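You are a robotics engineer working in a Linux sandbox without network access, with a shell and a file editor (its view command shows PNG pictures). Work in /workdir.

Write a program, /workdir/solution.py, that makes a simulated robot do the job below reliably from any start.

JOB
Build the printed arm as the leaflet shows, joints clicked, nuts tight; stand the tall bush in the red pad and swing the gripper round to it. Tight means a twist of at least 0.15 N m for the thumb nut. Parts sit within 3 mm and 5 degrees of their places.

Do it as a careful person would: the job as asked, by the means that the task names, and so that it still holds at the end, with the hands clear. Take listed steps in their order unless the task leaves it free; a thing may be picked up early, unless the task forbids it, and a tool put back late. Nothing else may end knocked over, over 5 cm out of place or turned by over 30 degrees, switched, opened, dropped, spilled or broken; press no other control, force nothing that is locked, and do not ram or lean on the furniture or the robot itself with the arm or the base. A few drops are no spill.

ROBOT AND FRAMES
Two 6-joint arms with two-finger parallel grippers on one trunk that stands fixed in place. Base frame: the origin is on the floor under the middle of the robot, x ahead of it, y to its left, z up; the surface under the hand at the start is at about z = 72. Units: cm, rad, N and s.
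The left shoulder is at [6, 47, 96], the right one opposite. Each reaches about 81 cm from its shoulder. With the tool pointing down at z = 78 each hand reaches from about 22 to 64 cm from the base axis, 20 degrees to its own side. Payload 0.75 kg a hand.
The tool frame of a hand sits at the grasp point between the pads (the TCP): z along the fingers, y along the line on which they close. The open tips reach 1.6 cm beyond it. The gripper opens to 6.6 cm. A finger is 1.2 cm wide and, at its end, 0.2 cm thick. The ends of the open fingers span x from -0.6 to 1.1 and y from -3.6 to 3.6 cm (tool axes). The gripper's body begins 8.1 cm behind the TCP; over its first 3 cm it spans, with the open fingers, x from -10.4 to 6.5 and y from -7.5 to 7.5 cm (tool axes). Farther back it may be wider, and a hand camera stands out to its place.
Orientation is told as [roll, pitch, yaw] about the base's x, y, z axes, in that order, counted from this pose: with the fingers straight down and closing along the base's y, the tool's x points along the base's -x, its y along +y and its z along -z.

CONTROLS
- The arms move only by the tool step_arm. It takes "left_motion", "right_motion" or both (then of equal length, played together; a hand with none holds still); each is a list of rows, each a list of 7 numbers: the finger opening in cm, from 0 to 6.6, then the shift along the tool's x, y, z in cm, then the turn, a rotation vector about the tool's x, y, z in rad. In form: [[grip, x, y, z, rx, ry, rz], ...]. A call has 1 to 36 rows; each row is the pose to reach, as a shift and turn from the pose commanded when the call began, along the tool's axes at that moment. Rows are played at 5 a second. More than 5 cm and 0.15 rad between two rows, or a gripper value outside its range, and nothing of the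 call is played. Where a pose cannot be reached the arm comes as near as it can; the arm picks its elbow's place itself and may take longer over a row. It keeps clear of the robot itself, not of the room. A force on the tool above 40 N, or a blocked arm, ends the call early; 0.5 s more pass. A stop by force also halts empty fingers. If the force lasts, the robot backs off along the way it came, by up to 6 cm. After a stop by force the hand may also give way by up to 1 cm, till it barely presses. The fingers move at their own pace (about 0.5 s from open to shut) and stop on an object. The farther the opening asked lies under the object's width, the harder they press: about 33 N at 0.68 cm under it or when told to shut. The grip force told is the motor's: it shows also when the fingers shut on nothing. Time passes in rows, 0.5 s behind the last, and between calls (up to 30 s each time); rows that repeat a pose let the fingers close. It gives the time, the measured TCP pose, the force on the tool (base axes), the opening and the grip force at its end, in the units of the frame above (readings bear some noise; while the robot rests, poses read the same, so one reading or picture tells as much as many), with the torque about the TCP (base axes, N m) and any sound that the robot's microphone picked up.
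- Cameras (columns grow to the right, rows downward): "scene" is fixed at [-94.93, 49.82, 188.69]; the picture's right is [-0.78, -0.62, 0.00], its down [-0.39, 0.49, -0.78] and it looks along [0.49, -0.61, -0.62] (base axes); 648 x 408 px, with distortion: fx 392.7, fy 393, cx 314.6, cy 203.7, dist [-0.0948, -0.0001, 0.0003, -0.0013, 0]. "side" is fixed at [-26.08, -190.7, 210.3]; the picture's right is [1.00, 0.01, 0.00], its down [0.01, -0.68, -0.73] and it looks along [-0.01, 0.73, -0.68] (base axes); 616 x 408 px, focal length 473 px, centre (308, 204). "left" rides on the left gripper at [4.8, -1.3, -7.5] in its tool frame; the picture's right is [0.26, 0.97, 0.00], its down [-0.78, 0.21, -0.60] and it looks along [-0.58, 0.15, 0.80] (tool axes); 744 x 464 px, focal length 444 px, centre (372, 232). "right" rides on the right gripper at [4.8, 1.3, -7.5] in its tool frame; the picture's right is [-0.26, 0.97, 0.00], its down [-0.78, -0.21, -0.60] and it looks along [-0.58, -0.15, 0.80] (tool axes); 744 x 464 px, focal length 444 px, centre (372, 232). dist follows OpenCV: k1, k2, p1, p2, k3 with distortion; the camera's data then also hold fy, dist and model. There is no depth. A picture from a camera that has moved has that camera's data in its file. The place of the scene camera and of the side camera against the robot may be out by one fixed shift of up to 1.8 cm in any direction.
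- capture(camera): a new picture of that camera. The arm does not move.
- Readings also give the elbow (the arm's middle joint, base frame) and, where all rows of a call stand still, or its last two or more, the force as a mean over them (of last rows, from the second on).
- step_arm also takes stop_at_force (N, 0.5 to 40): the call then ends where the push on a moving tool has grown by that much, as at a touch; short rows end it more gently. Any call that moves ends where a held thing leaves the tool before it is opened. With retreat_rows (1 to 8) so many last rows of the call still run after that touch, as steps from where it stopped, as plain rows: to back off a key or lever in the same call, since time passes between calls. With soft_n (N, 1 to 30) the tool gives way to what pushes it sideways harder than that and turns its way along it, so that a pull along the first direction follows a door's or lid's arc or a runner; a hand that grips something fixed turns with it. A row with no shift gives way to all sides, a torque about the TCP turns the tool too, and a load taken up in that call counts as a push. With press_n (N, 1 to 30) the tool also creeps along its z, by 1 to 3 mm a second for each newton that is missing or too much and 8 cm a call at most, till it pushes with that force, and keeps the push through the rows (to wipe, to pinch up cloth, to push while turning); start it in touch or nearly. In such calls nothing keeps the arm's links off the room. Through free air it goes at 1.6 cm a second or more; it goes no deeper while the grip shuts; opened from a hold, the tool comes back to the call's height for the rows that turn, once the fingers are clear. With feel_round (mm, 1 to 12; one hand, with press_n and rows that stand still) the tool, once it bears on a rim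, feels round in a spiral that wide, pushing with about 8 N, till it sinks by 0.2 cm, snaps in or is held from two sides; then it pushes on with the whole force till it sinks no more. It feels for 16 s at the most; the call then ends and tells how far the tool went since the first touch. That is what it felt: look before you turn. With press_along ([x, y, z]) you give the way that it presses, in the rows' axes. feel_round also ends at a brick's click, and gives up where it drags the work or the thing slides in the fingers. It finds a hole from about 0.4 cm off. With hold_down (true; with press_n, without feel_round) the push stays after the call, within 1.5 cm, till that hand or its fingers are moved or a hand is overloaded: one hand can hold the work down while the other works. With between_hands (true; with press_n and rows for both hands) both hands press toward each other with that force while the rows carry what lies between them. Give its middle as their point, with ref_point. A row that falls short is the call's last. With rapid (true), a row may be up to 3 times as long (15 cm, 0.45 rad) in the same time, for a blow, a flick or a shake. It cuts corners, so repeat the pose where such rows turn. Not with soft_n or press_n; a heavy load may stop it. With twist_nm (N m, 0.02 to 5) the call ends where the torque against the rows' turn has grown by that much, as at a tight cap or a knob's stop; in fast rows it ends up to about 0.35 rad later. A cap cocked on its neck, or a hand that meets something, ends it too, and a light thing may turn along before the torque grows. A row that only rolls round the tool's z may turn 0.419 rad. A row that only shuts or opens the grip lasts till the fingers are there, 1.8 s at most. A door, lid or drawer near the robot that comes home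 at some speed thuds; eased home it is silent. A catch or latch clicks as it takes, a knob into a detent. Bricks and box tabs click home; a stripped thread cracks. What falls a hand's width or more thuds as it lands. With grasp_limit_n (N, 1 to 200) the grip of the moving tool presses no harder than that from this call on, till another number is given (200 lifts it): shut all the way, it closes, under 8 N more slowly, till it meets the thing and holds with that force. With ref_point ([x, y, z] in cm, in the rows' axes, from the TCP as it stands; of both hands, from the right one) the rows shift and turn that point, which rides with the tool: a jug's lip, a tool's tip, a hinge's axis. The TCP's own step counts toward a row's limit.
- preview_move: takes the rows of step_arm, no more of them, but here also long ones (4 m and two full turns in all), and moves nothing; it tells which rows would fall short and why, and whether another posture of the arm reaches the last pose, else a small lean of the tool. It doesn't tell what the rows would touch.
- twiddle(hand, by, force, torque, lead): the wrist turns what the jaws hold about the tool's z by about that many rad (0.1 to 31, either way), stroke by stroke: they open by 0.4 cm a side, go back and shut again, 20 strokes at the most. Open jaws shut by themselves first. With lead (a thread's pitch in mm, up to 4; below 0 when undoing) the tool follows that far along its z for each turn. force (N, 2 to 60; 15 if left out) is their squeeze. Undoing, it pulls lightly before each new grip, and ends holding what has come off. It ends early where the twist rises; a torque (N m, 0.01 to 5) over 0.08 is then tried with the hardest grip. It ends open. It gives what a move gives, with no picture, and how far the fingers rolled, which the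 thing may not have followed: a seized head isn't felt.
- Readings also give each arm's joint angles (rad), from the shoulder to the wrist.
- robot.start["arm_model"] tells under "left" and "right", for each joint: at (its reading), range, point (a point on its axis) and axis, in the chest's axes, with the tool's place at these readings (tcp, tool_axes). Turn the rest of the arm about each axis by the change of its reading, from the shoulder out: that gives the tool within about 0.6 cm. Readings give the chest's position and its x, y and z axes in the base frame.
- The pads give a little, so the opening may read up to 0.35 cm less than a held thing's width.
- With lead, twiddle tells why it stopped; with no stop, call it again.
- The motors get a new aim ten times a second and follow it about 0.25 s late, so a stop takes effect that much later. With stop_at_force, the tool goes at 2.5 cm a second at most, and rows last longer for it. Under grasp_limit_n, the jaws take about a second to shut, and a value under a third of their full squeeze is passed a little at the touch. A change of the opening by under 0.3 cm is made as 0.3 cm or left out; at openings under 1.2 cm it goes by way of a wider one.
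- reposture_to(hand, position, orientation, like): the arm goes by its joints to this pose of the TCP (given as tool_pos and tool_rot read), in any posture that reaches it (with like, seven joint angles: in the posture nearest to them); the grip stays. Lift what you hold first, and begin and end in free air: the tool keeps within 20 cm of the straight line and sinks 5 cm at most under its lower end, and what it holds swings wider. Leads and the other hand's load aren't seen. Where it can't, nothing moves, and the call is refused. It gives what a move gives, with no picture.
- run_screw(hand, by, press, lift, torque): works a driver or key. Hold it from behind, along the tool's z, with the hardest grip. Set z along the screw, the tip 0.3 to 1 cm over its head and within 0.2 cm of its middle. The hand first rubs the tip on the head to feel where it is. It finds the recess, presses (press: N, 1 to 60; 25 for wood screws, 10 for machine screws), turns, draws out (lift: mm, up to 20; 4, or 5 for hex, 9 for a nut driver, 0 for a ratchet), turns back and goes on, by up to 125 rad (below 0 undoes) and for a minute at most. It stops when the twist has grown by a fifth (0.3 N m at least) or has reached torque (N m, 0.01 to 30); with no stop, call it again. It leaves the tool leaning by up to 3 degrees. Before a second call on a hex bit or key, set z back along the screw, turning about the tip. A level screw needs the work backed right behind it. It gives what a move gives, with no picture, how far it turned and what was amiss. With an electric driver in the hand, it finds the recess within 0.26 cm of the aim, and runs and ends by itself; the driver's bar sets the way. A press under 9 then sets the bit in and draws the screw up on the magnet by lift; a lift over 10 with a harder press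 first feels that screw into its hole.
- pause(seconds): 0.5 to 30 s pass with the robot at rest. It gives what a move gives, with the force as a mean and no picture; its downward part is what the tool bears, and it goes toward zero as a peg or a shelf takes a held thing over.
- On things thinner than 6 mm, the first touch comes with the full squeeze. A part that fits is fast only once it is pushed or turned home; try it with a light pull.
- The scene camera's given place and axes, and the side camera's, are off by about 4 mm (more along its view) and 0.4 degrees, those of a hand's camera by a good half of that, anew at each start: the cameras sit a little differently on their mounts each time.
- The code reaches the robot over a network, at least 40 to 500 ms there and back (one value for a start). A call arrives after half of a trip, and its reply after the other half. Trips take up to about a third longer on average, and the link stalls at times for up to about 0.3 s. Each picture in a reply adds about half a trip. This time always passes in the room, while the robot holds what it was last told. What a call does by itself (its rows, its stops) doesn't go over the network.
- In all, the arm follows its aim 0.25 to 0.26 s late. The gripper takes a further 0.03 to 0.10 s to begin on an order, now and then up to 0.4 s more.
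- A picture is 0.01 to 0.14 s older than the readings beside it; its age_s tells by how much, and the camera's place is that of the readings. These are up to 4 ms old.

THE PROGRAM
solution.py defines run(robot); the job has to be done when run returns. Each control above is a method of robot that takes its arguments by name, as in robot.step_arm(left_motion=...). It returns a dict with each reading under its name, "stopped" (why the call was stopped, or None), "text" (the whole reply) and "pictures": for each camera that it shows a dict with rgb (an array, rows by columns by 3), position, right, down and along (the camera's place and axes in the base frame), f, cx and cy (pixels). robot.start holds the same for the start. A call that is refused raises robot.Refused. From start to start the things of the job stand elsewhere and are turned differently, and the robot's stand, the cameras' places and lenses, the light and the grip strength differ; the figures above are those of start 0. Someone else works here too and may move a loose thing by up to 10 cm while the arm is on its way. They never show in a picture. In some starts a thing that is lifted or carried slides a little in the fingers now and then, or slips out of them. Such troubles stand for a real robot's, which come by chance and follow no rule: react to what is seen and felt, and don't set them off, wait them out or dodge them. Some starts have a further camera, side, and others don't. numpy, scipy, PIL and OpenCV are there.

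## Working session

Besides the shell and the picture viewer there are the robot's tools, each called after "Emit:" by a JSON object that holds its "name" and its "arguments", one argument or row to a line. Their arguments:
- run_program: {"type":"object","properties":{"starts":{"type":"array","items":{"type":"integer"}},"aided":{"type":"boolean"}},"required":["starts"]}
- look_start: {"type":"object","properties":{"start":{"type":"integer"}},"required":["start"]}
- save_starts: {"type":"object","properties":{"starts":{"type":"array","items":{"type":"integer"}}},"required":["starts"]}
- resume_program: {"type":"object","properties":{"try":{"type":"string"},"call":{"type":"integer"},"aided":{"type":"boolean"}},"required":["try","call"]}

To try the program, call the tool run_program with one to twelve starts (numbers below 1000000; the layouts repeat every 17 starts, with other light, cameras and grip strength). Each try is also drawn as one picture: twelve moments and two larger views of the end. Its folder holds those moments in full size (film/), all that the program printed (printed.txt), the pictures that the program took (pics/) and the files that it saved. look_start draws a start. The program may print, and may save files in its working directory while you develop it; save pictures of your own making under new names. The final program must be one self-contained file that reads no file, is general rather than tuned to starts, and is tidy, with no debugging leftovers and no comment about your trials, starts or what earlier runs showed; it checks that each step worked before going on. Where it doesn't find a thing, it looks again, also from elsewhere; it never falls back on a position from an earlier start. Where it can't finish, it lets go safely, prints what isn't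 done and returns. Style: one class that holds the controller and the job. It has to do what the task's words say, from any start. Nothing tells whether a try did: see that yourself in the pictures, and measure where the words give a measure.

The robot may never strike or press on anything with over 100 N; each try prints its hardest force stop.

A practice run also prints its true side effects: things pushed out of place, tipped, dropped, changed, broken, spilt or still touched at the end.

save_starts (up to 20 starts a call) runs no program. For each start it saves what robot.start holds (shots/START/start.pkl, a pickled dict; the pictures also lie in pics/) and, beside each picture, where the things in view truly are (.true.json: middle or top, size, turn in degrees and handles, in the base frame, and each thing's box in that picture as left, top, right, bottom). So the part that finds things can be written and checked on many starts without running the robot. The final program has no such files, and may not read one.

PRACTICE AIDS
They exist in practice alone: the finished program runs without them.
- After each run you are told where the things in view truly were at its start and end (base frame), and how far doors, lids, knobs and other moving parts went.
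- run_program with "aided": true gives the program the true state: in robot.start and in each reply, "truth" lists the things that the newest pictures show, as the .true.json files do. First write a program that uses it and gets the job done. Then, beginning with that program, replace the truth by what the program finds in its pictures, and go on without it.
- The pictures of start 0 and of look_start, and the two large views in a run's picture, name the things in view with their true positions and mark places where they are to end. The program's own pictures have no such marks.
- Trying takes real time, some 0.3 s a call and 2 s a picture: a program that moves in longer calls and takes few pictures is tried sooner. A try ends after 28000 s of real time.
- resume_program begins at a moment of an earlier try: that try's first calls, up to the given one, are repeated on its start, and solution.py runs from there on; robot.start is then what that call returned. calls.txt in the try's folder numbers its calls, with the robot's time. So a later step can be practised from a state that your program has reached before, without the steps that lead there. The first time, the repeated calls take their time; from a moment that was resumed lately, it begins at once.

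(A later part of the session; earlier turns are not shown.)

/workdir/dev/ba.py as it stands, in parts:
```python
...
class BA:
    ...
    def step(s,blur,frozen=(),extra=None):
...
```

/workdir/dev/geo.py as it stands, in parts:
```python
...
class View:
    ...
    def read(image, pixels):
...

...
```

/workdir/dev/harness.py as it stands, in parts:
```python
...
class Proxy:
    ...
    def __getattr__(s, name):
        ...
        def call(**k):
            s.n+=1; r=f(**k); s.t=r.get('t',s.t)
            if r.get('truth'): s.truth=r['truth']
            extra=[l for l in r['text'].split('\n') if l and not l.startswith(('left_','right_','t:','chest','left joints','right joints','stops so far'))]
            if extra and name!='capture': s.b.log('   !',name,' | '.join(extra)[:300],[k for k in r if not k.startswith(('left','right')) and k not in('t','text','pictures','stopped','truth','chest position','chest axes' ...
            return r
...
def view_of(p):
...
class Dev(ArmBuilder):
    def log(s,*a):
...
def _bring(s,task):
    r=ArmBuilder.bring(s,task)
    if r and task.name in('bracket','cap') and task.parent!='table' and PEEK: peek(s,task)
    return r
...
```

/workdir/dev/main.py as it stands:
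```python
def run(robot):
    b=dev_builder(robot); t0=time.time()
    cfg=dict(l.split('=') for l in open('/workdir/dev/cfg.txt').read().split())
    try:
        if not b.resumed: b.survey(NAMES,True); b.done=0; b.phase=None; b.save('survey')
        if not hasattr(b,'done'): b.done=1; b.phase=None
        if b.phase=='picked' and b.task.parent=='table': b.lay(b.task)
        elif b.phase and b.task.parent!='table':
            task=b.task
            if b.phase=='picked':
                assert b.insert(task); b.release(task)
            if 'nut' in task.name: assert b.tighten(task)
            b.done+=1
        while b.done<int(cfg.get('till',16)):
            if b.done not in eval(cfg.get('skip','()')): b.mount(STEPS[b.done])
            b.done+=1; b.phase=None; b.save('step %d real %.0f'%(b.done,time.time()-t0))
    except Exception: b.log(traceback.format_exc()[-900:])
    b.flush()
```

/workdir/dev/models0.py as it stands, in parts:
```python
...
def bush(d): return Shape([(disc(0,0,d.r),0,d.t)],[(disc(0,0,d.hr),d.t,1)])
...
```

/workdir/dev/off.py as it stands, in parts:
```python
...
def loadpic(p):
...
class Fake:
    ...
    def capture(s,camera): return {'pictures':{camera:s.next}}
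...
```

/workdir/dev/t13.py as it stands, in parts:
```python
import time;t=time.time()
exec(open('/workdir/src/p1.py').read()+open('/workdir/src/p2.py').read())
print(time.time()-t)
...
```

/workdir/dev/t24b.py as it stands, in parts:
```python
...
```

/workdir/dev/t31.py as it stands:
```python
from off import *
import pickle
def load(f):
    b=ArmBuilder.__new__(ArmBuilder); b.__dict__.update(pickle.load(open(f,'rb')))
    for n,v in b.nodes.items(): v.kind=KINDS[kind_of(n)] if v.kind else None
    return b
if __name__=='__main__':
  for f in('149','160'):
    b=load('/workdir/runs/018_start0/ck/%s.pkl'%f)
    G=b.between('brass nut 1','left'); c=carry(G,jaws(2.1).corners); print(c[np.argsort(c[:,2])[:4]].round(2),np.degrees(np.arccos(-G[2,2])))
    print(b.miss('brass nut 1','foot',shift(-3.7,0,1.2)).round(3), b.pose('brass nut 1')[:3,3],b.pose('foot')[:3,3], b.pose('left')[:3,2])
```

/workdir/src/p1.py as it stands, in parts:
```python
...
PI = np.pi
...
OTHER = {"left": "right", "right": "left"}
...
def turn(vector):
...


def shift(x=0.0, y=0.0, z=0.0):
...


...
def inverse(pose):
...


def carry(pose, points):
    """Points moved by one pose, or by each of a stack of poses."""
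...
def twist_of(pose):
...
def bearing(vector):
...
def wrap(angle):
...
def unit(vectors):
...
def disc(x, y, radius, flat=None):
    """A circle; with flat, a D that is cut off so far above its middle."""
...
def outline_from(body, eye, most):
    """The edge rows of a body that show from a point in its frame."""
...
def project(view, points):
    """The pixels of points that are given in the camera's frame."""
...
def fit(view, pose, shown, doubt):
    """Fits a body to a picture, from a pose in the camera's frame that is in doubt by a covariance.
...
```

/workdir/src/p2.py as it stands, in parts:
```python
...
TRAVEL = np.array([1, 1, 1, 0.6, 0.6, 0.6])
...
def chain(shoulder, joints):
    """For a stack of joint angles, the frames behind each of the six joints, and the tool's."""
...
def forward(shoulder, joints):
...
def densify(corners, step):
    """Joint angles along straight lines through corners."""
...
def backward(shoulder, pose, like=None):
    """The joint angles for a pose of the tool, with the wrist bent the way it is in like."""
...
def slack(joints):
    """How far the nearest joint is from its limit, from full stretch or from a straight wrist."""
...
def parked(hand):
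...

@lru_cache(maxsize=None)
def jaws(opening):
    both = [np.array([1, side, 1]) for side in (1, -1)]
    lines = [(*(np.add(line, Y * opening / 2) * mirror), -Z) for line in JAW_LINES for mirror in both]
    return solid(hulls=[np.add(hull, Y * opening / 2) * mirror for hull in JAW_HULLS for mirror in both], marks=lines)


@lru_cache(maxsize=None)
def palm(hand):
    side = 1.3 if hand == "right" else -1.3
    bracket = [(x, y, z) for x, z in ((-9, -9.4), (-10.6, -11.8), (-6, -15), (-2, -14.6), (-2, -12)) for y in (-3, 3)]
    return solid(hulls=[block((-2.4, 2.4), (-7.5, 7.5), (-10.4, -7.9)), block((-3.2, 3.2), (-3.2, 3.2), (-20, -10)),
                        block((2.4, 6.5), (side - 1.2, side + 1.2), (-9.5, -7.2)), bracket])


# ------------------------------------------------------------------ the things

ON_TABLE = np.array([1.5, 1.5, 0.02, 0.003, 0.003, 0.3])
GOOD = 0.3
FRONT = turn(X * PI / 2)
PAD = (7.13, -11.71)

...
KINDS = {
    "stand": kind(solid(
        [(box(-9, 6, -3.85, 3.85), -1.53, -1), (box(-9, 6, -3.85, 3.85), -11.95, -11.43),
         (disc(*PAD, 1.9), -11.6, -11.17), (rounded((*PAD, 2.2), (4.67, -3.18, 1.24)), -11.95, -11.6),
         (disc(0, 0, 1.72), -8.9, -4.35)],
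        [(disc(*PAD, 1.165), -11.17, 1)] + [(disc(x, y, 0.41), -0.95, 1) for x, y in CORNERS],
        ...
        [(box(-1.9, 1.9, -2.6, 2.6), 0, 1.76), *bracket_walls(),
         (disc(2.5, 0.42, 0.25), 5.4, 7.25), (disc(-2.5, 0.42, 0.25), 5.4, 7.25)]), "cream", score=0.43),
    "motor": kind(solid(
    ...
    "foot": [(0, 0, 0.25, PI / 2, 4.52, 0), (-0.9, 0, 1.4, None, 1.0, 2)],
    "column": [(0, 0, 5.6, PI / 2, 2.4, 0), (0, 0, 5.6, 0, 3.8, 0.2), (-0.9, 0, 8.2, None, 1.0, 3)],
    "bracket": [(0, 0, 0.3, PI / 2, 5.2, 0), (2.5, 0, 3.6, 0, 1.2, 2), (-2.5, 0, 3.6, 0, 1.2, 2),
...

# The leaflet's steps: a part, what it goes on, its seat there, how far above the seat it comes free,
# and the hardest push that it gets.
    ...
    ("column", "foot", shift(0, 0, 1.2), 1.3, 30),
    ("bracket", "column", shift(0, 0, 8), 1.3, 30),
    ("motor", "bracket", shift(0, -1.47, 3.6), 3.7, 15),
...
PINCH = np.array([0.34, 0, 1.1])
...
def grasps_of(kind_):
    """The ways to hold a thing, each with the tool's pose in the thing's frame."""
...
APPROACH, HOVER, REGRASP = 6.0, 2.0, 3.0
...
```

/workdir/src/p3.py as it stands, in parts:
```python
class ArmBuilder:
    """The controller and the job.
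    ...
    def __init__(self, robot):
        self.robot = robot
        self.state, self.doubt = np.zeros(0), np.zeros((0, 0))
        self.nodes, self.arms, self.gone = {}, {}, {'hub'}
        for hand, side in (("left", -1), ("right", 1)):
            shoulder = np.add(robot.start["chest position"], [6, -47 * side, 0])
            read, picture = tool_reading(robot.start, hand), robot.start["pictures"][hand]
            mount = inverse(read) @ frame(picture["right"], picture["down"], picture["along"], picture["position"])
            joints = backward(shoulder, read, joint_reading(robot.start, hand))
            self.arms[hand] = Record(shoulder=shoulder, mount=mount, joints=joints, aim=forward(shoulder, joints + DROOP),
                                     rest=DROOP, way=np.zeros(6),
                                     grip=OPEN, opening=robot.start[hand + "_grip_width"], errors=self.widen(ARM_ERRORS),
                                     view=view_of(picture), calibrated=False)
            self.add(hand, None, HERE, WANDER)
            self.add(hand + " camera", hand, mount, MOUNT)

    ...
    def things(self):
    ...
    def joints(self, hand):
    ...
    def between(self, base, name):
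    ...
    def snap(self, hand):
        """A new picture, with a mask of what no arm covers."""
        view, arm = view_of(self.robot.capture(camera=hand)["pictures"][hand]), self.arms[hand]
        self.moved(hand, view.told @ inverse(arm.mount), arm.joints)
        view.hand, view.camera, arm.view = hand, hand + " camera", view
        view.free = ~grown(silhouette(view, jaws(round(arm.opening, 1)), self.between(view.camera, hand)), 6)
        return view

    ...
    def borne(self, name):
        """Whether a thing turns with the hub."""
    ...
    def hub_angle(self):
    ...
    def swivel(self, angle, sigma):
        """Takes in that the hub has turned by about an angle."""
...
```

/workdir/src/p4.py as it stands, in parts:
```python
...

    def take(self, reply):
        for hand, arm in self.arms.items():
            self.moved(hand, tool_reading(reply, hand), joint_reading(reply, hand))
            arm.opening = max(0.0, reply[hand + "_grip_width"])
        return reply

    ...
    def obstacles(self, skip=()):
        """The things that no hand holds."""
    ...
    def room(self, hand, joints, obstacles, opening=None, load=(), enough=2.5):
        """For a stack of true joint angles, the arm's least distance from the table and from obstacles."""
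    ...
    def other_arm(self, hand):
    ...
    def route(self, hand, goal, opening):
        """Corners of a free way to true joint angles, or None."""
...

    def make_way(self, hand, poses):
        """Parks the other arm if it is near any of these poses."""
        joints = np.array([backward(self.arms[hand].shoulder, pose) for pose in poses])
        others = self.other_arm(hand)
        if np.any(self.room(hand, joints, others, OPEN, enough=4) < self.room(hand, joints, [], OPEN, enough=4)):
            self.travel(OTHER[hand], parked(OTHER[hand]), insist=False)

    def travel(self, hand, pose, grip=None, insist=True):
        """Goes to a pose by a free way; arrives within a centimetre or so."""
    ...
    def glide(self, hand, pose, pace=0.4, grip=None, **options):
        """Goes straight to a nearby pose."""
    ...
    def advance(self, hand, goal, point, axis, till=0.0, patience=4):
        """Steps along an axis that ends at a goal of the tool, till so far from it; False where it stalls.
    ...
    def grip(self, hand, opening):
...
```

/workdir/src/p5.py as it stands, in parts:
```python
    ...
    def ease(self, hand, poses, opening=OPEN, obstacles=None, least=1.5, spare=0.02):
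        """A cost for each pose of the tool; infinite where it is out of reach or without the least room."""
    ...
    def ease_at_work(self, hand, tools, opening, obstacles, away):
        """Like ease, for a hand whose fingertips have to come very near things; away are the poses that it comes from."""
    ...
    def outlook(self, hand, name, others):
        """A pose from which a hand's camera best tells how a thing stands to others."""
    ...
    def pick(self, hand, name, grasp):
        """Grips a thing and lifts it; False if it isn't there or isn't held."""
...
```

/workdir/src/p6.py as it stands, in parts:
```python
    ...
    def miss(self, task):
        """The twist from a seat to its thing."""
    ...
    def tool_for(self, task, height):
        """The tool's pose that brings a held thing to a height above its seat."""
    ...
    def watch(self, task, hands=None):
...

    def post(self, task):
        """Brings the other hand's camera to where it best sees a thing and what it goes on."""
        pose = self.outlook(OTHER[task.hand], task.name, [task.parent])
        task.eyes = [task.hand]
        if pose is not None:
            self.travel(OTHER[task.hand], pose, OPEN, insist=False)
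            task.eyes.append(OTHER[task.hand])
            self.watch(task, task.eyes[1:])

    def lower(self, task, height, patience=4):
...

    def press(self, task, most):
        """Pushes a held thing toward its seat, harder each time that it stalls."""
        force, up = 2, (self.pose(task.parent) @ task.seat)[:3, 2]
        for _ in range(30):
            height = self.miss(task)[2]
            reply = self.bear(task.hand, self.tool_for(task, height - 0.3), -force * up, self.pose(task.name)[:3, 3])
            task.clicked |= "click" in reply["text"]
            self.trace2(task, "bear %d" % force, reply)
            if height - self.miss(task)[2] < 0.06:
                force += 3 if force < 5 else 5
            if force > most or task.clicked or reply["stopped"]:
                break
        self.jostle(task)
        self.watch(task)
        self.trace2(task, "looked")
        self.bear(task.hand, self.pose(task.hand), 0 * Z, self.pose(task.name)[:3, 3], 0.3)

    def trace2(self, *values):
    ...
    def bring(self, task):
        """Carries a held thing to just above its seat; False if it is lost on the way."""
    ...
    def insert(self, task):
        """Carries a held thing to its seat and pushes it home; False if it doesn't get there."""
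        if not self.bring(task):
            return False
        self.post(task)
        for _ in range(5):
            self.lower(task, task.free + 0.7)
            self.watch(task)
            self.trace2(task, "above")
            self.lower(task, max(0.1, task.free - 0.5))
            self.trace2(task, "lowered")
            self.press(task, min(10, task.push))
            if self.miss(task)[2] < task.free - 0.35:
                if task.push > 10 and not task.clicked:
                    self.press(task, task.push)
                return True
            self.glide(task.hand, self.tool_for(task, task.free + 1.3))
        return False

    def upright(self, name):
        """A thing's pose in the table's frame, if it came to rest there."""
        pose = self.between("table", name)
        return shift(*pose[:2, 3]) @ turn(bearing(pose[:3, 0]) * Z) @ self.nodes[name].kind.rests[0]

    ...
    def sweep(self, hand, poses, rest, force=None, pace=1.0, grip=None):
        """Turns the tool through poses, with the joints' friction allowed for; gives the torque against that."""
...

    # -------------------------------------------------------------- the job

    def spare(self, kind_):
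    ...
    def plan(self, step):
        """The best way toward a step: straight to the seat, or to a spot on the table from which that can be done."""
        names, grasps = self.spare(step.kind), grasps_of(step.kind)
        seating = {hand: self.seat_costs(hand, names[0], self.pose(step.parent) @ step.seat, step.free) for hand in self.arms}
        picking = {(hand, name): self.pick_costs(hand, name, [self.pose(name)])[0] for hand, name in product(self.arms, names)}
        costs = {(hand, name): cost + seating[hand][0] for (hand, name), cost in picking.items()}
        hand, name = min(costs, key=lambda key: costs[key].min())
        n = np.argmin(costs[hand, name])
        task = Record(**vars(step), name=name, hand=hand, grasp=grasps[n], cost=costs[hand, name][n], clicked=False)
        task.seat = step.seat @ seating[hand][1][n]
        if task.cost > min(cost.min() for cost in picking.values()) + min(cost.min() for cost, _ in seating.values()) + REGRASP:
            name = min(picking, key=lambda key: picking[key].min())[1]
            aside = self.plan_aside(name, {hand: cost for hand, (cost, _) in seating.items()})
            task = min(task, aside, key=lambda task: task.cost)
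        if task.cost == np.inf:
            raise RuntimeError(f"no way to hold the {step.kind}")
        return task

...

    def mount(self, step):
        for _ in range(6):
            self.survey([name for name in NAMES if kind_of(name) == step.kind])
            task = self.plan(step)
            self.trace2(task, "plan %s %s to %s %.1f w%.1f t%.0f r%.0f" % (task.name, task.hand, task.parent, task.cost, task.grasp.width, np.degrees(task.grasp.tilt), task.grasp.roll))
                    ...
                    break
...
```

```bash
cd /workdir && cat > dev/t34.py <<'EOF'
from off import *
def go(f,c,pts,cam):
    p=loadpic(cam); p['rgb']=cv2.resize(cv2.imread(f)[:,:,::-1],None,fx=.5,fy=.5,interpolation=cv2.INTER_AREA); v=view_of(p)
    K=np.array([[v.focus,0,v.centre[0]],[0,v.focus,v.centre[1]],[0,0,1]]); body=KINDS['bracket'].body
    ok,rv,tv=cv2.solvePnP(c,pts,K,None,flags=cv2.SOLVEPNP_SQPNP)
    P=shift(*tv.ravel())@turn(rv.ravel())
    R=fit(v,P,lambda at:outline_from(body,inverse(at)[:3,3],420),np.diag(np.square([.1,.1,.1,.02,.02,.02])))
    g=v.smooth.mean(2)
    xs,ys=np.meshgrid(np.arange(-3,3,.02),np.arange(-2.5,2.5,.02)); px=project(v,carry(R.pose,np.dstack([xs,ys,0*xs]).reshape(-1,3))).reshape(*xs.shape,2)
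    im=cv2.remap(g,px.astype(np.float32),None,cv2.INTER_CUBIC); t=(np.median(im)+im[50:-50,50:-50].min())/2
    n,l,st,ce=cv2.connectedComponentsWithStats(np.uint8(im<t))
    print(round(R.score,2),[(np.round(ce[i]*.02-[3,2.5],2),round(np.sqrt(st[i,4]/PI)*.02,2)) for i in range(1,n) if st[i,4]>200])
c=np.array([(3.1,2.6,0),(-3.1,2.6,0),(-3.1,-2.6,0),(3.1,-2.6,0),(3.1,2.6,5.4),(3.1,-2.6,5.4)],float)
go('/workdir/runs/024_start0/ov/0223.jpg',c,np.array([(345,215),(426,171),(539,161),(471,212),(380,345),(497,358)])/1.2,'/workdir/runs/024_start0/pics/223_right.png')
go('/workdir/runs/024_start1/ov/0189.jpg',c,(np.array([(1236,214),(1320,170),(1439,150),(1366,202),(1280,347),(1399,357)])-[893,0])/1.2,'/workdir/runs/024_start1/pics/251_right.png')
go('/workdir/runs/024_start7/ov/0169.jpg',c[[2,3,0,1]].tolist() and np.array([(-3.1,-2.6,0),(3.1,-2.6,0),(3.1,2.6,0),(-3.1,2.6,0),(-3.1,-2.6,5.4),(-3.1,2.6,5.4)]),(np.array([(366,747),(380,719),(497,746),(520,782),(340,893),(480,920)])-[0,557])/1.2,'/workdir/runs/024_start7/pics/178_left.png')
EOF
cd dev && python t34.py; cd ..; grep -v "adv " runs/024_start5/log.txt | awk '$1>=78 && $1<=116' | cut -c1-150;  awk '$1>=105 && $1<=122' runs/024_start7/log.txt | cut -c1-150; grep -c . runs/024_start4/fits.txt; awk '$1>=149 && $1<=178' runs/024_start4/log.txt | cut -c1-150
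```

```text
0.57 [(array([-0.98, -0.55]), np.float64(0.49)), (array([ 0.97, -0.55]), np.float64(0.34))]
0.57 [(array([-0.95, -0.53]), np.float64(0.47)), (array([ 0.96, -0.56]), np.float64(0.34))]
0.7 [(array([-0.88, -0.62]), np.float64(0.47)), (array([ 1.04, -0.62]), np.float64(0.29))]
88 131   above [-0.3  0.9 19.6 -0.5  0.9 -0.3] sd [0.3 0.5 0.4 0.3 0.2 0.3] hub 0.1 [52.6, 0.5, 92.0] y-74.0 t1
93 138   lowered [-0.   0.9  7.  -0.9  1.4 -0.5] 
94 139   bear 2 [-0.3  0.5  1.   0.   0.3 -0.3] F [13. -8.  5.]
95 140   bear 2 [ 0.   0.5  1.   0.2 -0.1 -0.2] F [ 8. -5.  7.]
96 142   bear 5 [-0.   0.5  0.7  0.3 -0.5 -0.2] F [ 5. -2. 12.]
97 144   bear 10 [-0.1  0.4  0.5  0.4 -0.3 -0.4] F [ 1. -1. 18.]
99 144   looked [-0.2  0.3 -0.   0.3 -0.3  0.3] sd [0.3 0.6 0.5 0.3 0.3 0.4] hub -0.5 [52.4, 0.6, 90.1] y-74.0 t0
101 148   bear 2 [ 0.5  0.3 -0.7  0.5 -0.4 -0. ] F [-5.  2.  4.]
102 149   bear 5 [ 0.6  0.3 -0.7  0.4 -0.5  0. ] F [-0. -0.  9.]
103 151   bear 10 [ 0.5  0.3 -0.7  0.3 -0.5  0. ] F [-2. -0. 16.]
104 152   bear 15 [ 0.5  0.4 -0.7  0.4 -0.4  0. ] F [-7.  2. 19.]
105 154   bear 20 [ 0.3  0.6 -0.8  0.4 -0.4  0. ] F [-0. -1. 25.]
106 155   bear 25 [ 0.4  0.9 -0.8  0.6 -0.5 -0. ] F [ 16. -13.  32.]
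107 157   bear 30 [-0.1  0.7 -1.   0.6 -0.2 -0.2] F [-4.  1. 32.]
109 157   looked [-0.4  0.6 -0.4  0.2 -0.1  0.3] sd [0.3 0.6 0.5 0.3 0.2 0.4] hub -0.8 [52.4, 0.6, 90.1] y-75.0 t0
114 163   released [-0.2  0.2 -0.1  0.   0.4  1.3] sd [0.3 0.2 0.2 0.3 0.2 0.3] hub -0.6 [52.5, 0.5, 90.0] y-74.0 t0
114 163 CHECKPOINT released column
114 163 CHECKPOINT step 4 real 144
114 163   plan bracket left to table 9.4 w0.5 t48 r0  
116 170   plan bracket left to table 8.9 w0.5 t55 r0  
105 186    ! step_arm heard: snap ['heard']
105 186   bear 10 [ 0.1  0.1  0.7  0.1 -0.3 -0. ] F [-5.  2. 13.]
107 186   looked [-0.1  0.4  0.1  0.3 -0.5  0.1] sd [0.3 0.6 0.5 0.3 0.3 0.4] hub -0.0 [57.4, 0.6, 90.1] y-74.0 t1
109 192   bear 2 [ 0.3 -0.6  0.9  0.2 -0.4 -0.2] F [-12.   7.   3.]
110 194   bear 5 [ 0.2 -0.5  0.8  0.1 -0.3 -0.2] F [10. -7. 12.]
111 195   bear 10 [ 0.2 -0.5  0.7  0.1 -0.3 -0.2] F [13. -9. 17.]
112 197   bear 15 [ 0.2 -0.5  0.7  0.1 -0.3 -0.1] F [-5.  2. 18.]
113 199   bear 20 [ 0.3 -0.4  0.7  0.1 -0.3 -0. ] F [-5.  2. 22.]
114 201   bear 25 [-0.3 -0.6  0.8  0.1 -0.  -0.2] F [-13.   7.  25.]
115 203    ! step_arm stopped in row 5 (left hand): the force on the tool passed its limit at 40 N (the readings are from after the stop); the command
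115 203   bear 30 [-0.  -0.5  0.8  0.2  0.1 -0.1] F [-10.   6.  -3.]
117 203   looked [ 0.   0.1  0.4  0.4 -0.4 -0.2] sd [0.3 0.5 0.5 0.3 0.2 0.4] hub 0.2 [57.4, 0.6, 90.1] y-75.0 t1
122 210   released [ 0.3  0.3  0.2 -0.3 -0.1 -0.2] sd [0.3 0.5 0.5 0.4 0.3 0.4] hub 0.2 [57.5, 0.6, 90.0] y-74.0 t0
122 210 CHECKPOINT released column
122 210 CHECKPOINT step 4 real 170
122 210   plan bracket left to table 12.9 w0.5 t55 r0  
78
149 213   released [ 0.   0.5 -0.2 -0.3 -0.2  0.3] sd [0.3 0.5 0.4 0.3 0.2 0.3] hub -0.0 [52.5, 0.5, 90.0] y-74.0 t0
149 213 CHECKPOINT released column
149 213 CHECKPOINT step 4 real 172
149 213   plan bracket left to column 3.8 w5.2 t42 r0  
153 221      adv 17.2 [-0.63  1.27 -1.24] rest [ 1. -8. -2. -2. -6.  7.]
154 222      adv 13.3 [-0.43 -0.26  0.15] rest [ -0. -14.   7.  -2. -12.   9.]
155 224      adv 9.6 [-0.06  0.61 -0.54] rest [  1. -18.  14.  -2. -16.   9.]
156 225      adv 6.6 [-0.35  0.18 -0.23] rest [  0. -17.  10.   4. -12.   4.]
157 226      adv 3.9 [-0.44  0.85 -0.83] rest [  2. -13.   4.   6.  -5.   2.]
158 227      adv 0.7 [ 0.43 -0.33  0.37] rest [  1. -13.   1.   9.  -4.  -5.]
159 228      adv 0.0 [ 0.56  0.18 -0.05] rest [  1. -12.   1.  10.  -6.  -5.]
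178 262   plan bracket left to column 3.8 w5.2 t42 r0  
```

```bash
cd /workdir && awk '$1>=158 && $1<=178' runs/024_start4/fits.txt | cut -c1-220; sed -n 155,166p runs/024_start4/calls.txt | cut -c1-200; cat > dev/t35.py <<'EOF'
from t31 import *
b=load('/workdir/runs/024_start2/ck/96.pkl'); t=b.task; print(t.seat[:3,3],t.hand,t.grasp.tilt)
hover=b.tool_for(t,t.free+HOVER); sh=b.arms['left'].shoulder
goal=backward(sh,hover); st=b.joints('left'); print(st,goal,slack(goal),slack(st))
obs=b.obstacles()+b.other_arm('left'); print(b.room('left',np.array([st,goal]),obs,b.arms['left'].opening,b.load('left')))
for rise,back in((0,7),(7,0),(8,8),(16,5),(24,12),(12,18)):
    for P,j in((forward(sh,st),st),(hover,goal)):
        q=backward(sh,shift(z=rise)@P@shift(z=-back),j); print(rise,back,round(slack(q),2),b.room('left',densify([j,q],.04),obs,b.arms['left'].opening,b.load('left')).round(1))
EOF
cd dev; python t35.py
```

```text
163 right stand 0.66 n346 sc5.0 su0.3; forearm 0.78 n237 sc1.0 su0.4; column 0.60 n267 sc0.8 su0.8; foot 0.69 n256 sc0.3 su0.5; hub 0.50 n117 sc0.2 su0.5; motor 0.38 n197 sc0.4 su0.6; body 0.71 n280 sc0.6 su0.2; finger 1
165 right stand 0.68 n284 sc3.1 su0.3; column 0.48 n99 sc0.8 su0.5; foot 0.70 n256 sc0.5 su0.3; hub 0.47 n119 sc0.4 su0.5; clamp 0.80 n185 sc0.6 su0.3; body 0.71 n163 sc0.4 su0.6; bush 0.76 n122 sc0.6 su0.1; brass nut 2 
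167 right forearm 0.74 n364 sc4.2 su0.5; finger 2 0.75 n185 sc1.0 su0.5; finger 1 0.74 n184 sc0.3 su0.5; body 0.71 n263 sc0.4 su0.3; clamp 0.78 n204 sc0.7 su0.8; bush 0.88 n78 sc0.5 su0.3; cap 0.77 n53 sc0.3 su0.4
169 right stand 0.61 n39 sc5.3 su0.9; forearm 0.77 n364 sc3.6 su0.5; upper arm 0.78 n296 sc0.5 su0.3; body 0.86 n24 sc0.7 su0.5; finger 1 0.70 n68 sc0.4 su0.3; cap 0.67 n74 sc0.5 su0.5
171 right stand 0.56 n112 sc4.4 su1.0; forearm 0.76 n311 sc1.0 su1.6; upper arm 0.78 n340 sc0.4 su1.4; body 0.80 n87 sc0.5 su2.0; finger 1 0.75 n108 sc0.4 su0.5; finger 2 0.74 n46 sc0.7 su0.4; cap 0.65 n74 sc0.3 su1.8
173 right stand 0.67 n87 sc4.8 su0.5; upper arm 0.78 n340 sc1.2 su0.6; motor 0.43 n16 sc1.1 su0.5
176 left stand 0.55 n323 sc4.9 su0.6; column 0.58 n270 sc1.0 su0.5; foot 0.62 n261 sc0.3 su0.5; hub 0.35 n127 sc0.2 su0.5; motor 0.38 n292 sc0.5 su0.5; body 0.58 n214 sc0.7 su0.7; black nut 1 0.63 n92 sc0.8 su0.3
178 left stand 0.58 n226 sc3.0 su0.4; column 0.64 n104 sc0.6 su0.3; foot 0.65 n261 sc0.4 su0.4; hub 0.38 n129 sc0.3 su0.5; motor 0.40 n300 sc0.4 su1.0; clamp 0.74 n203 sc0.6 su0.5; brass nut 2 0.60 n80 sc0.4 su0.6; brass
155 223.5 s step_arm
156 224.8 s step_arm
157 225.9 s step_arm
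158 227.2 s step_arm
159 228.1 s step_arm
160 229.4 s step_arm
161 231.7 s step_arm
162 238.2 s step_arm
163 238.4 s capture
164 240.7 s step_arm
165 240.9 s capture
166 243.7 s step_arm
[35. 20.  0.] left 0.7330382858376184
[-0.42  0.9   1.05 -0.78  0.91  1.39] [-0.36  0.39  2.04 -0.98  0.96  2.21] 0.7445678678394829 0.2547272186096725
[0.33 2.3 ]
0 7 0.42 [0.3 0.2 0.8 1.1 1.6 2.1 2.5]
0 7 0.82 [2.3 2.1 2.5 2.5 2.5 2.5 2.5]
7 0 0.35 [ 0.3  0.   0.1  0.  -0.   0. ]
7 0 0.89 [2.3 2.5 2.5 2.5 2.5 2.5 2.5]
8 8 0.52 [0.3 0.1 0.5 0.8 1.1 1.4 1.8 2.2 2.5 2.5]
8 8 0.77 [2.3 2.4 2.5 2.5 2.5 2.5 2.5 2.5 2.5 2.5 2.5 2.5 2.5]
16 5 0.37 [0.3 0.2 0.3 0.4 0.4 0.4 1.3 2.5 2.5 2.5 2.5 2.5 2.5]
16 5 0.67 [2.3 2.5 2.5 2.5 2.5 2.5 2.5 2.5 2.5 2.5 2.5 2.5 2.5 2.5 2.5 2.5 2.5]
24 12 -0.21 [0.3 0.3 0.6 0.8 1.  1.1 1.3 1.4 1.7 2.5 2.5 2.5 2.5 2.5 2.5 2.5 2.5 2.5 2.5 2.5 2.5 2.5 2.5 2.5 2.5 2.5 2.5 2.5]
24 12 0.26 [2.3 2.4 2.5 2.5 2.5 2.5 2.5 2.5 2.5 2.5 2.5 2.5 2.5 2.5 2.5 2.5 2.5 2.5 2.5 2.5 2.5 2.5 2.5 2.5 2.5 2.5 2.5 2.5]
12 18 0.45 [0.3 0.2 0.6 1.1 1.5 1.9 2.4 2.5 2.5 2.5 2.5 2.5 2.5 2.5 2.5 2.5]
12 18 0.37 [2.3 2.2 2.5 2.5 2.5 2.5 2.5 2.5 2.5 2.5 2.5 2.5 2.5 2.5 2.5 2.5 2.5 2.5 2.5 2.5 2.5 2.5 2.5]
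```

```bash
cd /workdir && python - <<'EOF'
s=open('src/p2.py').read()
s=s.replace('("bracket", "column", shift(0, 0, 8), 1.3, 30)','("bracket", "column", shift(0, 0.57, 8), 1.3, 30)')
s=s.replace('''(disc(-2.5, 0.42, 0.25), 5.4, 7.25)]), "cream", score=0.43),''','''(disc(-2.5, 0.42, 0.25), 5.4, 7.25)],
        [(disc(-0.9, -0.57, 0.53), 0, -1), (disc(1, -0.57, 0.38), 0, -1)]), "cream", score=0.43),''')
s=s.replace(', 30),\n',', SNAP),\n')
s=s.replace('''# The leaflet's steps''','''SNAP = 25
# The leaflet's steps''')
s=s.replace('''(-0.9, 0, 8.2, None, 1.0, 3)],''','''(-0.9, 0, 8.2, None, 1.0, 3),
               (0, 0, 2.5, 0, 3.8, 3), (0, 0, 2.5, PI / 2, 2.4, 3)],''')
open('src/p2.py','w').write(s)

s=open('src/p3.py').read()
s=s.replace('''        view, arm = view_of(self.robot.capture(camera=hand)["pictures"][hand]), self.arms[hand]
''','''        view, arm = view_of(self.listen(self.robot.capture(camera=hand))["pictures"][hand]), self.arms[hand]
''')
s=s.replace('''self.nodes, self.arms, self.gone = {}, {}, {'hub'}''','''self.nodes, self.arms, self.gone, self.snaps = {}, {}, {'hub'}, 0''')
open('src/p3.py','w').write(s)

s=open('src/p4.py').read()
s=s.replace('''    def take(self, reply):
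''','''    def listen(self, reply):
        self.snaps += any(sound in reply["text"] for sound in ("snap", "click"))
        return reply

    def take(self, reply):
''').replace('''            arm.opening = max(0.0, reply[hand + "_grip_width"])
        return reply''','''            arm.opening = max(0.0, reply[hand + "_grip_width"])
        return self.listen(reply)''')
a=s.index('        @lru_cache(maxsize=None)\n        def free'); b=s.index('    def make_way')
s=s[:a]+'''        @lru_cache(maxsize=None)
        def free(first, last, slope):
            path = densify([first, last], 0.04)
            places = chain(shoulder, path)[-1][:, :3, 3]
            needed = [room - 0.2 + slope * norm(places - end[:3, 3], axis=1) for room, end in zip(least, ends)]
            return np.all(self.room(hand, path, obstacles, opening, load) >= np.minimum(np.min(needed, 0), 11 * slope))

        def exits(pose, joints, slope):
            away = [shift(z=rise) @ pose @ shift(z=-back) for rise, back in ((0, 7), (7, 0), (8, 8), (16, 5), (24, 12), (12, 18))]
            away += [shift(*6 * unit(np.array(way))) @ pose for way in product((-1, 0, 1), (-1, 0, 1), (0.2, 1)) if slope < 0.2]
            return [joints] + [q for q in (backward(shoulder, pose, joints) for pose in away) if slack(q) > 0]

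        high = [[], [backward(shoulder, parked(hand))], [(start + goal) / 2 + [0, -0.45, 0.1, 0, 0, 0]]]
        for slope in (0.2, 0.12, 0.06):
            ways = [[start, a, *via, b, goal] for a in exits(ends[0], start, slope) for b in exits(ends[1], goal, slope) for via in high]
            for way in sorted(ways, key=lambda way: norm(np.diff(way, axis=0) * TRAVEL, axis=1).sum()):
                legs = list(zip(map(tuple, way), map(tuple, way[1:])))
                if all(free(*leg, slope) for leg in (legs[0], legs[-1], *legs[1:-1])):
                    return way[1:]

'''+s[b:]
open('src/p4.py','w').write(s)

s=open('src/p6.py').read()
s=s.replace('''            task.clicked |= "click" in reply["text"]
''','')
s=s.replace('''            if force > most or task.clicked or reply["stopped"]:''','''            if force > most or self.snaps or reply["stopped"]:''')
s=s.replace(', clicked=False','')
a=s.index('        self.post(task)\n        for _ in range(5):'); b=s.index('    def upright')
s=s[:a]+'''        self.post(task)
        self.snaps = 0
        for _ in range(6):
            self.lower(task, task.free + 0.7)
            self.watch(task)
            self.trace2(task, "above")
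            self.lower(task, max(0.1, task.free - 0.5))
            self.trace2(task, "lowered")
            self.press(task, min(10, task.push))
            if self.miss(task)[2] < task.free - 0.35:
                if task.push > 10 and not self.snaps:
                    self.press(task, task.push, 10)
                if self.snaps or self.miss(task)[2] < (0.1 if task.push == SNAP else 0.3) or "nut" in task.kind:
                    return True
            self.glide(task.hand, self.tool_for(task, task.free + 1.3))
        return False

'''+s[b:]
s=s.replace('''    def press(self, task, most):
        """Pushes a held thing toward its seat, harder each time that it stalls."""
        force, up = 2, (self.pose(task.parent) @ task.seat)[:3, 2]
''','''    def press(self, task, most, force=2):
        """Pushes a held thing toward its seat, harder each time that it stalls."""
        up = (self.pose(task.parent) @ task.seat)[:3, 2]
''')
s=s.replace('''        task.eyes = [task.hand]
        if not self.bring(task):
            return
''','''        task.eyes, self.snaps = [task.hand], 0
        if not self.bring(task):
            return
''')
s=s.replace('''    # -------------------------------------------------------------- the job
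''','''    # -------------------------------------------------------------- swinging the arm

    def swung(self, angle, pose):
        """A pose, turned about the hub's axis."""
        return self.pose("hub") @ turn(angle * Z) @ inverse(self.pose("hub")) @ pose

    def swing(self, to_go, sight, tolerance):
        """Turns the hub by the column till no angle is left to go; sight is what the other camera watches."""
        grasps, column, obstacles = grasps_of("column"), self.pose("column"), self.obstacles(["column"])
        fixed = self.obstacles([name for name in self.things() if self.borne(name)])
        tools = np.array([column @ grasp.pose for grasp in grasps])
        costs = {hand: self.ease_at_work(hand, tools, 5.0, obstacles, tools @ shift(z=-APPROACH)) + [9 * (grasp.width < 2) for grasp in grasps]
                 + sum(self.ease(hand, self.swung(share * to_go(), tools), 5.0, fixed, 0.5) for share in (0.5, 1.05)) for hand in self.arms}
        hand = min(costs, key=lambda hand: costs[hand].min())
        if costs[hand].min() == np.inf:
            raise RuntimeError("no way to turn the hub")
        grasp = grasps[np.argmin(costs[hand])]
        task = Record(hand=hand, name="column", parent="foot", seat=self.between("foot", "column"), eyes=[hand])
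        self.trace2(task, "swing %s %.1f w%.1f t%.0f go %.1f" % (hand, costs[hand].min(), grasp.width, np.degrees(grasp.tilt), np.degrees(to_go())))
        self.travel(OTHER[hand], parked(OTHER[hand]))
        self.travel(hand, column @ grasp.pose @ shift(z=-APPROACH), 5.0)
        self.watch(task)
        self.glide(hand, self.pose("column") @ grasp.pose @ shift(z=-1.6))
        self.watch(task)
        self.advance(hand, self.pose("column") @ grasp.pose, PINCH, (self.pose("column") @ grasp.pose)[:3, 2], patience=2)
        self.grip(hand, 0)
        for _ in range(12):
            if abs(to_go()) < 0.3 and len(task.eyes) == 1 and sight:
                self.post(task, *sight)
            if abs(to_go()) < tolerance:
                break
            angle, before, rest = to_go() - np.clip(to_go() / 5, -0.15, 0.15) * (abs(to_go()) > 0.1), self.pose(hand), self.arms[hand].rest
            self.glide(hand, self.swung(angle, before)) if abs(angle) < 0.1 else self.sweep(
                hand, [self.swung(share, before) for share in np.linspace(0, angle, 9)], rest, None, 0.5)
            turned = twist_of(self.pose(hand) @ inverse(before))[5]
            self.swivel(turned, 0.015 + 0.05 * abs(turned))
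            self.watch(task)
            self.trace2(task, "swung %.1f %.1f go %.1f" % tuple(np.degrees([angle, turned, to_go()])))
        self.grip(hand, 5.0)
        self.glide(hand, self.pose(hand) @ shift(z=-APPROACH))
        self.swivel(0, 0.015)
        self.watch(task)
        self.trace2(task, "swing left %.1f" % np.degrees(to_go()))

    def bush_angle(self):
        """How far the hub has to turn to bring the middle of the gripper to the bush."""
        middle = np.mean([carry(self.between("hub", name), [0, -5.5, 0.6]) for name in ("finger 1", "finger 2")], 0)
        return wrap(bearing(self.between("hub", "bush")[:3, 3]) - bearing(middle))

    # -------------------------------------------------------------- the job
''')
s=s.replace('''    def post(self, task):
        """Brings the other hand's camera to where it best sees a thing and what it goes on."""
        pose = self.outlook(OTHER[task.hand], task.name, [task.parent])
''','''    def post(self, task, name, *others):
        """Brings the other hand's camera to where it best sees how a thing stands to others."""
        pose = self.outlook(OTHER[task.hand], name, others)
''').replace('self.post(task)\n','self.post(task, task.name, task.parent)\n')
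s=s.replace('''    def mount(self, step):
''','''    def mount(self, step):
        if step.kind == "forearm" and self.hub_angle() < -0.05:
            self.swing(lambda: -self.hub_angle(), (), 0.03)
''')
open('src/p6.py','w').write(s)

s=open('dev/main.py').read()
s=s.replace('''    except Exception''','''        if b.done==16: b.swing(b.bush_angle,('bush','finger 1','finger 2'),0.01); [b.travel(h,parked(h)) for h in b.arms]
    except Exception''')
s=s.replace("if not hasattr(b,'done')","b.snaps=0\n        if not hasattr(b,'done')")
open('dev/main.py','w').write(s)
s=open('dev/harness.py').read()
s=s.replace("if extra and name!='capture':","if extra and (name!='capture' or 'heard' in r['text']):")
s=s.replace("in('bracket','cap')","in('cap',)")
s+='''
def _pick(s,hand,name,grasp):
    r=ArmBuilder.pick(s,hand,name,grasp)
    if not r: s.log('  PICK FAILED',name,'lost',s.nodes[name].lost,'open %.2f'%s.arms[hand].opening)
    return r
Dev.pick=_pick
'''
open('dev/harness.py','w').write(s)
EOF
cat > dev/lg.sh <<'EOF'
#!/bin/bash
# brief log of a run: lg.sh dir [from call] [to call]
awk -v a=${2:-0} -v b=${3:-99999} '($1+0>=a && $1+0<=b) || /Error/' runs/$1/log.txt | grep -v "adv \|  bear \|lowered\|  end \|  back \|CHECKPOINT [pr]\|^  File\|^    " | sed 's/sd \[[^]]*\] //; s/  */ /g' | cut -c1-${W:-150}
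EOF
chmod +x dev/lg.sh; echo "till=16 skip=(1,2,7,8)" > dev/cfg.txt; ./mk.sh dev/harness.py dev/main.py; cd dev; python t35.py | head -3; python - <<'EOF'
from t31 import *
import time
b=load('/workdir/runs/024_start2/ck/96.pkl'); t=b.task
t0=time.time(); print(b.route('left',backward(b.arms['left'].shoulder,b.tool_for(t,t.free+HOVER)),1.0),time.time()-t0)
EOF
python t24b.py 0 | cut -c1-1500
```

```text
1868 solution.py
[35. 20.  0.] left 0.7330382858376184
[-0.42  0.9   1.05 -0.78  0.91  1.39] [-0.36  0.39  2.04 -0.98  0.96  2.21] 0.7445678678394829 0.2547272186096725
[0.33 2.3 ]
[array([-0.32,  0.8 ,  1.2 , -0.82,  0.95,  1.51]), array([-0.31,  0.49,  1.79, -0.88,  1.08,  2.1 ]), array([-0.36,  0.39,  2.04, -0.98,  0.96,  2.21])] 0.3261439800262451
0 11s foot: l3.5(w4.5 t42 r0) | brass nut: l3.1(w2.1 t35 r0) {r t38 96..12} | brass nut: l2.9(w2.1 t20 r0) {l t38 16..-109} | column: l7.2(w1.0 t48 r0)->[30 14 -150] l1.8(w2.4 t42 r0) | bracket: l5.8(w1.2 t62 r0) | motor: l6.6(w1.6 t20 r0)->[35 6 0] r3.5(w1.6 t48 r0) | clamp: l3.8(w2.2 t48 r0) | black nut: l2.8(w2.1 t48 r0) {r t54 91..-4} | black nut: l2.7(w2.1 t42 r0) {l t54 10..-97} | upper arm: r3.1(w4.0 t10 r0) | forearm: r3.3(w3.0 t0 r0) | cap: r2.9(w2.4 t10 r0) | body: r3.8(w4.2 t42 r0) | finger: r4.7(w1.6 t28 r0) | finger: r5.2(w1.6 t28 r3) | bush: r1.8(w2.1 t28 r0)
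```

Emit:
{"name": "run_program", "arguments": {
  "starts": [1,4,5,8],
  "aided": true
}}

```text
start 1: the program ran to its end; ended at 331 s after 235 calls; force stops 0; side effects: none; picture: runs/025_start1/film.png
truly, at the start (base frame, cm): arm foot middle [50.5, 16.0, 73.2], turned -96.0 degrees; gear motor middle [43.7, 5.4, 73.9], turned -103.0 degrees; motor clamp middle [32.8, -5.6, 72.5], turned -63.0 degrees; tall bush middle [28.0, -22.1, 73.8], turned -71.0 degrees; arm column middle [66.6, 9.5, 76.6], turned -87.0 degrees; shoulder bracket middle [65.9, 18.1, 75.6], turned -114.0 degrees; upper arm middle [55.7, -18.0, 73.6], turned -86.0 degrees; forearm middle [49.5, -19.9, 73.2], turned 0.0 degrees; elbow cap middle [39.5, -23.3, 72.7], turned -119.0 degrees; gripper body middle [41.7, -15.7, 73.2], turned -105.0 degrees; gripper finger middle [49.4, -33.1, 72.6], turned -71.0 degrees; gripper finger middle [35.6, -30.0, 72.6], turned -129.0 degrees; thumb nut middle [28.4, 16.1, 72.7], turned -152.0 degrees; thumb nut middle [39.6, 14.9, 72.7], turned 166.0 degrees; thumb nut middle [34.4, 13.7, 72.7], turned 173.0 degrees; thumb nut middle [40.4, 23.7, 72.7], turned 173.0 degrees
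truly, at the end (base frame, cm): arm foot middle [52.5, 0.5, 85.4], turned -74.0 degrees; gear motor middle [43.7, 5.4, 73.9], turned -103.0 degrees; motor clamp middle [32.8, -5.6, 72.5], turned -63.0 degrees; tall bush middle [28.0, -22.1, 73.8], turned -71.0 degrees; arm column middle [52.5, 0.5, 90.0], turned -74.0 degrees; shoulder bracket middle [53.1, 0.7, 97.0], turned -73.0 degrees; upper arm middle [55.7, -18.0, 73.6], turned -86.0 degrees; forearm middle [49.5, -19.9, 73.2], turned 0.0 degrees; elbow cap middle [39.5, -23.3, 72.7], turned -119.0 degrees; gripper body middle [41.7, -15.7, 73.2], turned -105.0 degrees; gripper finger middle [49.4, -33.1, 72.6], turned -71.0 degrees; gripper finger middle [35.6, -30.0, 72.6], turned -129.0 degrees; thumb nut middle [28.4, 16.1, 72.7], turned -152.0 degrees; thumb nut middle [39.6, 14.9, 72.7], turned 166.0 degrees; thumb nut middle [34.4, 13.7, 72.7], turned 173.0 degrees; thumb nut middle [40.4, 23.7, 72.7], turned 173.0 degrees

start 4: the program ran to its end; ended at 69 s after 40 calls; force stops 0; side effects: none; picture: runs/025_start4/film.png
truly, at the start (base frame, cm): arm foot middle [49.8, 23.8, 73.2], turned -66.0 degrees; gear motor middle [41.7, 7.8, 73.9], turned -66.0 degrees; motor clamp middle [31.6, -9.0, 72.5], turned -117.0 degrees; tall bush middle [30.0, -21.6, 73.8], turned -93.0 degrees; arm column middle [56.1, 12.3, 76.6], turned -121.0 degrees; shoulder bracket middle [62.4, 20.7, 75.6], turned -78.0 degrees; upper arm middle [57.4, -21.4, 73.6], turned -76.0 degrees; forearm middle [48.8, -25.6, 73.2], turned -12.0 degrees; elbow cap middle [46.2, -13.3, 72.7], turned -93.0 degrees; gripper body middle [39.2, -21.9, 73.2], turned -93.0 degrees; gripper finger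 middle [38.1, -28.3, 72.6], turned -78.0 degrees; gripper finger middle [33.2, -34.5, 72.6], turned -110.0 degrees; thumb nut middle [33.3, 15.6, 72.7], turned 174.0 degrees; thumb nut middle [29.3, 9.6, 72.7], turned 154.0 degrees; thumb nut middle [31.0, 28.4, 72.7], turned 168.0 degrees; thumb nut middle [37.6, 23.6, 72.7], turned -158.0 degrees
truly, at the end (base frame, cm): arm foot middle [50.9, 17.3, 73.2], turned -64.0 degrees; gear motor middle [41.7, 7.8, 73.9], turned -66.0 degrees; motor clamp middle [31.6, -9.0, 72.5], turned -117.0 degrees; tall bush middle [30.0, -21.6, 73.8], turned -93.0 degrees; arm column middle [56.1, 12.3, 76.6], turned -121.0 degrees; shoulder bracket middle [62.4, 20.7, 75.6], turned -78.0 degrees; upper arm middle [57.4, -21.4, 73.6], turned -76.0 degrees; forearm middle [48.8, -25.6, 73.2], turned -12.0 degrees; elbow cap middle [46.2, -13.3, 72.7], turned -93.0 degrees; gripper body middle [39.2, -21.9, 73.2], turned -93.0 degrees; gripper finger middle [38.1, -28.3, 72.6], turned -78.0 degrees; gripper finger middle [33.2, -34.5, 72.6], turned -110.0 degrees; thumb nut middle [33.3, 15.6, 72.7], turned 174.0 degrees; thumb nut middle [29.3, 9.6, 72.7], turned 154.0 degrees; thumb nut middle [31.0, 28.4, 72.7], turned 168.0 degrees; thumb nut middle [37.6, 23.6, 72.7], turned -158.0 degrees
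truly, parts that move: waist hub turns from 0 (shut) to -75 (open) degrees: -0 at the start, -0 to -0 on the way, -0 at the end

start 5: the program ran to its end; ended at 250 s after 178 calls; force stops 0; side effects: none; picture: runs/025_start5/film.png
truly, at the start (base frame, cm): arm foot middle [53.6, 24.2, 73.2], turned -117.0 degrees; gear motor middle [43.2, 7.4, 73.9], turned -122.0 degrees; motor clamp middle [32.6, -7.5, 72.5], turned -94.0 degrees; tall bush middle [40.3, -17.7, 73.8], turned -121.0 degrees; arm column middle [57.8, 12.5, 76.6], turned -88.0 degrees; shoulder bracket middle [70.2, 18.3, 75.6], turned -70.0 degrees; upper arm middle [57.4, -26.3, 73.6], turned -106.0 degrees; forearm middle [48.8, -25.5, 73.2], turned -12.0 degrees; elbow cap middle [32.3, -20.8, 72.7], turned -109.0 degrees; gripper body middle [52.5, -13.2, 73.2], turned -110.0 degrees; gripper finger middle [36.5, -27.1, 72.6], turned -79.0 degrees; gripper finger middle [38.6, -33.6, 72.6], turned -94.0 degrees; thumb nut middle [34.5, 15.3, 72.7], turned -165.0 degrees; thumb nut middle [33.0, 10.0, 72.7], turned 160.0 degrees; thumb nut middle [40.8, 21.8, 72.7], turned 180.0 degrees; thumb nut middle [34.8, 22.6, 72.7], turned -163.0 degrees
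truly, at the end (base frame, cm): arm foot middle [52.5, 0.6, 85.4], turned -74.0 degrees; gear motor middle [43.2, 7.4, 73.9], turned -122.0 degrees; motor clamp middle [32.6, -7.5, 72.5], turned -94.0 degrees; tall bush middle [40.3, -17.7, 73.8], turned -121.0 degrees; arm column middle [52.5, 0.6, 90.0], turned -74.0 degrees; shoulder bracket middle [53.1, 0.7, 97.0], turned -74.0 degrees; upper arm middle [57.4, -26.3, 73.6], turned -106.0 degrees; forearm middle [48.8, -25.5, 73.2], turned -12.0 degrees; elbow cap middle [32.3, -20.8, 72.7], turned -109.0 degrees; gripper body middle [52.5, -13.2, 73.2], turned -110.0 degrees; gripper finger middle [36.5, -27.1, 72.6], turned -79.0 degrees; gripper finger middle [38.6, -33.6, 72.6], turned -94.0 degrees; thumb nut middle [34.5, 15.3, 72.7], turned -165.0 degrees; thumb nut middle [33.0, 10.0, 72.7], turned 160.0 degrees; thumb nut middle [40.8, 21.8, 72.7], turned 180.0 degrees; thumb nut middle [34.8, 22.6, 72.7], turned -163.0 degrees

start 8: the program ran to its end; ended at 615 s after 407 calls; force stops 0; side effects: arm clamp is still touched; picture: runs/025_start8/film.png
truly, at the start (base frame, cm): arm foot middle [57.6, 22.1, 73.2], turned -85.0 degrees; gear motor middle [43.8, 4.4, 73.9], turned -82.0 degrees; motor clamp middle [32.7, 3.5, 72.5], turned -104.0 degrees; tall bush middle [41.0, -16.9, 73.8], turned -67.0 degrees; arm column middle [44.7, 12.4, 76.6], turned -64.0 degrees; shoulder bracket middle [67.2, 21.6, 75.6], turned -124.0 degrees; upper arm middle [55.9, -16.6, 73.6], turned -84.0 degrees; forearm middle [48.8, -25.5, 73.2], turned -12.0 degrees; elbow cap middle [29.9, -19.5, 72.7], turned -67.0 degrees; gripper body middle [34.2, -8.9, 73.2], turned -80.0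 degrees; gripper finger middle [36.1, -28.2, 72.6], turned -89.0 degrees; gripper finger middle [35.7, -34.6, 72.6], turned -75.0 degrees; thumb nut middle [39.1, 26.5, 72.7], turned 145.0 degrees; thumb nut middle [39.1, 17.8, 72.7], turned 149.0 degrees; thumb nut middle [43.5, 20.4, 72.7], turned -177.0 degrees; thumb nut middle [33.0, 19.1, 72.7], turned 171.0 degrees
truly, at the end (base frame, cm): arm foot middle [52.5, 0.5, 85.5], turned -75.0 degrees; gear motor middle [53.7, 0.9, 98.3], turned -76.0 degrees; motor clamp middle [53.6, 0.7, 102.8], turned -74.0 degrees; tall bush middle [41.0, -16.9, 73.8], turned -67.0 degrees; arm column middle [52.5, 0.5, 90.1], turned -75.0 degrees; shoulder bracket middle [53.1, 0.7, 97.0], turned -75.0 degrees; upper arm middle [55.9, -16.6, 73.6], turned -84.0 degrees; forearm middle [48.8, -25.5, 73.2], turned -12.0 degrees; elbow cap middle [29.9, -19.5, 72.7], turned -67.0 degrees; gripper body middle [34.2, -8.9, 73.2], turned -80.0 degrees; gripper finger middle [36.1, -28.2, 72.6], turned -89.0 degrees; gripper finger middle [35.7, -34.6, 72.6], turned -75.0 degrees; thumb nut middle [39.1, 17.8, 72.7], turned 149.0 degrees; thumb nut middle [33.0, 19.1, 72.7], turned 171.0 degrees; waist hub middle [52.5, 0.5, 83.7], turned to -0.3 degrees (shut 0.0, open -75.0); arm leaflet middle [76.1, -18.4, 85.3], turned -102.0 degrees
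truly, parts that move: waist hub turns from 0 (shut) to -75 (open) degrees: -0 at the start, -0.4 to -0 on the way, -0.3 at the end
```

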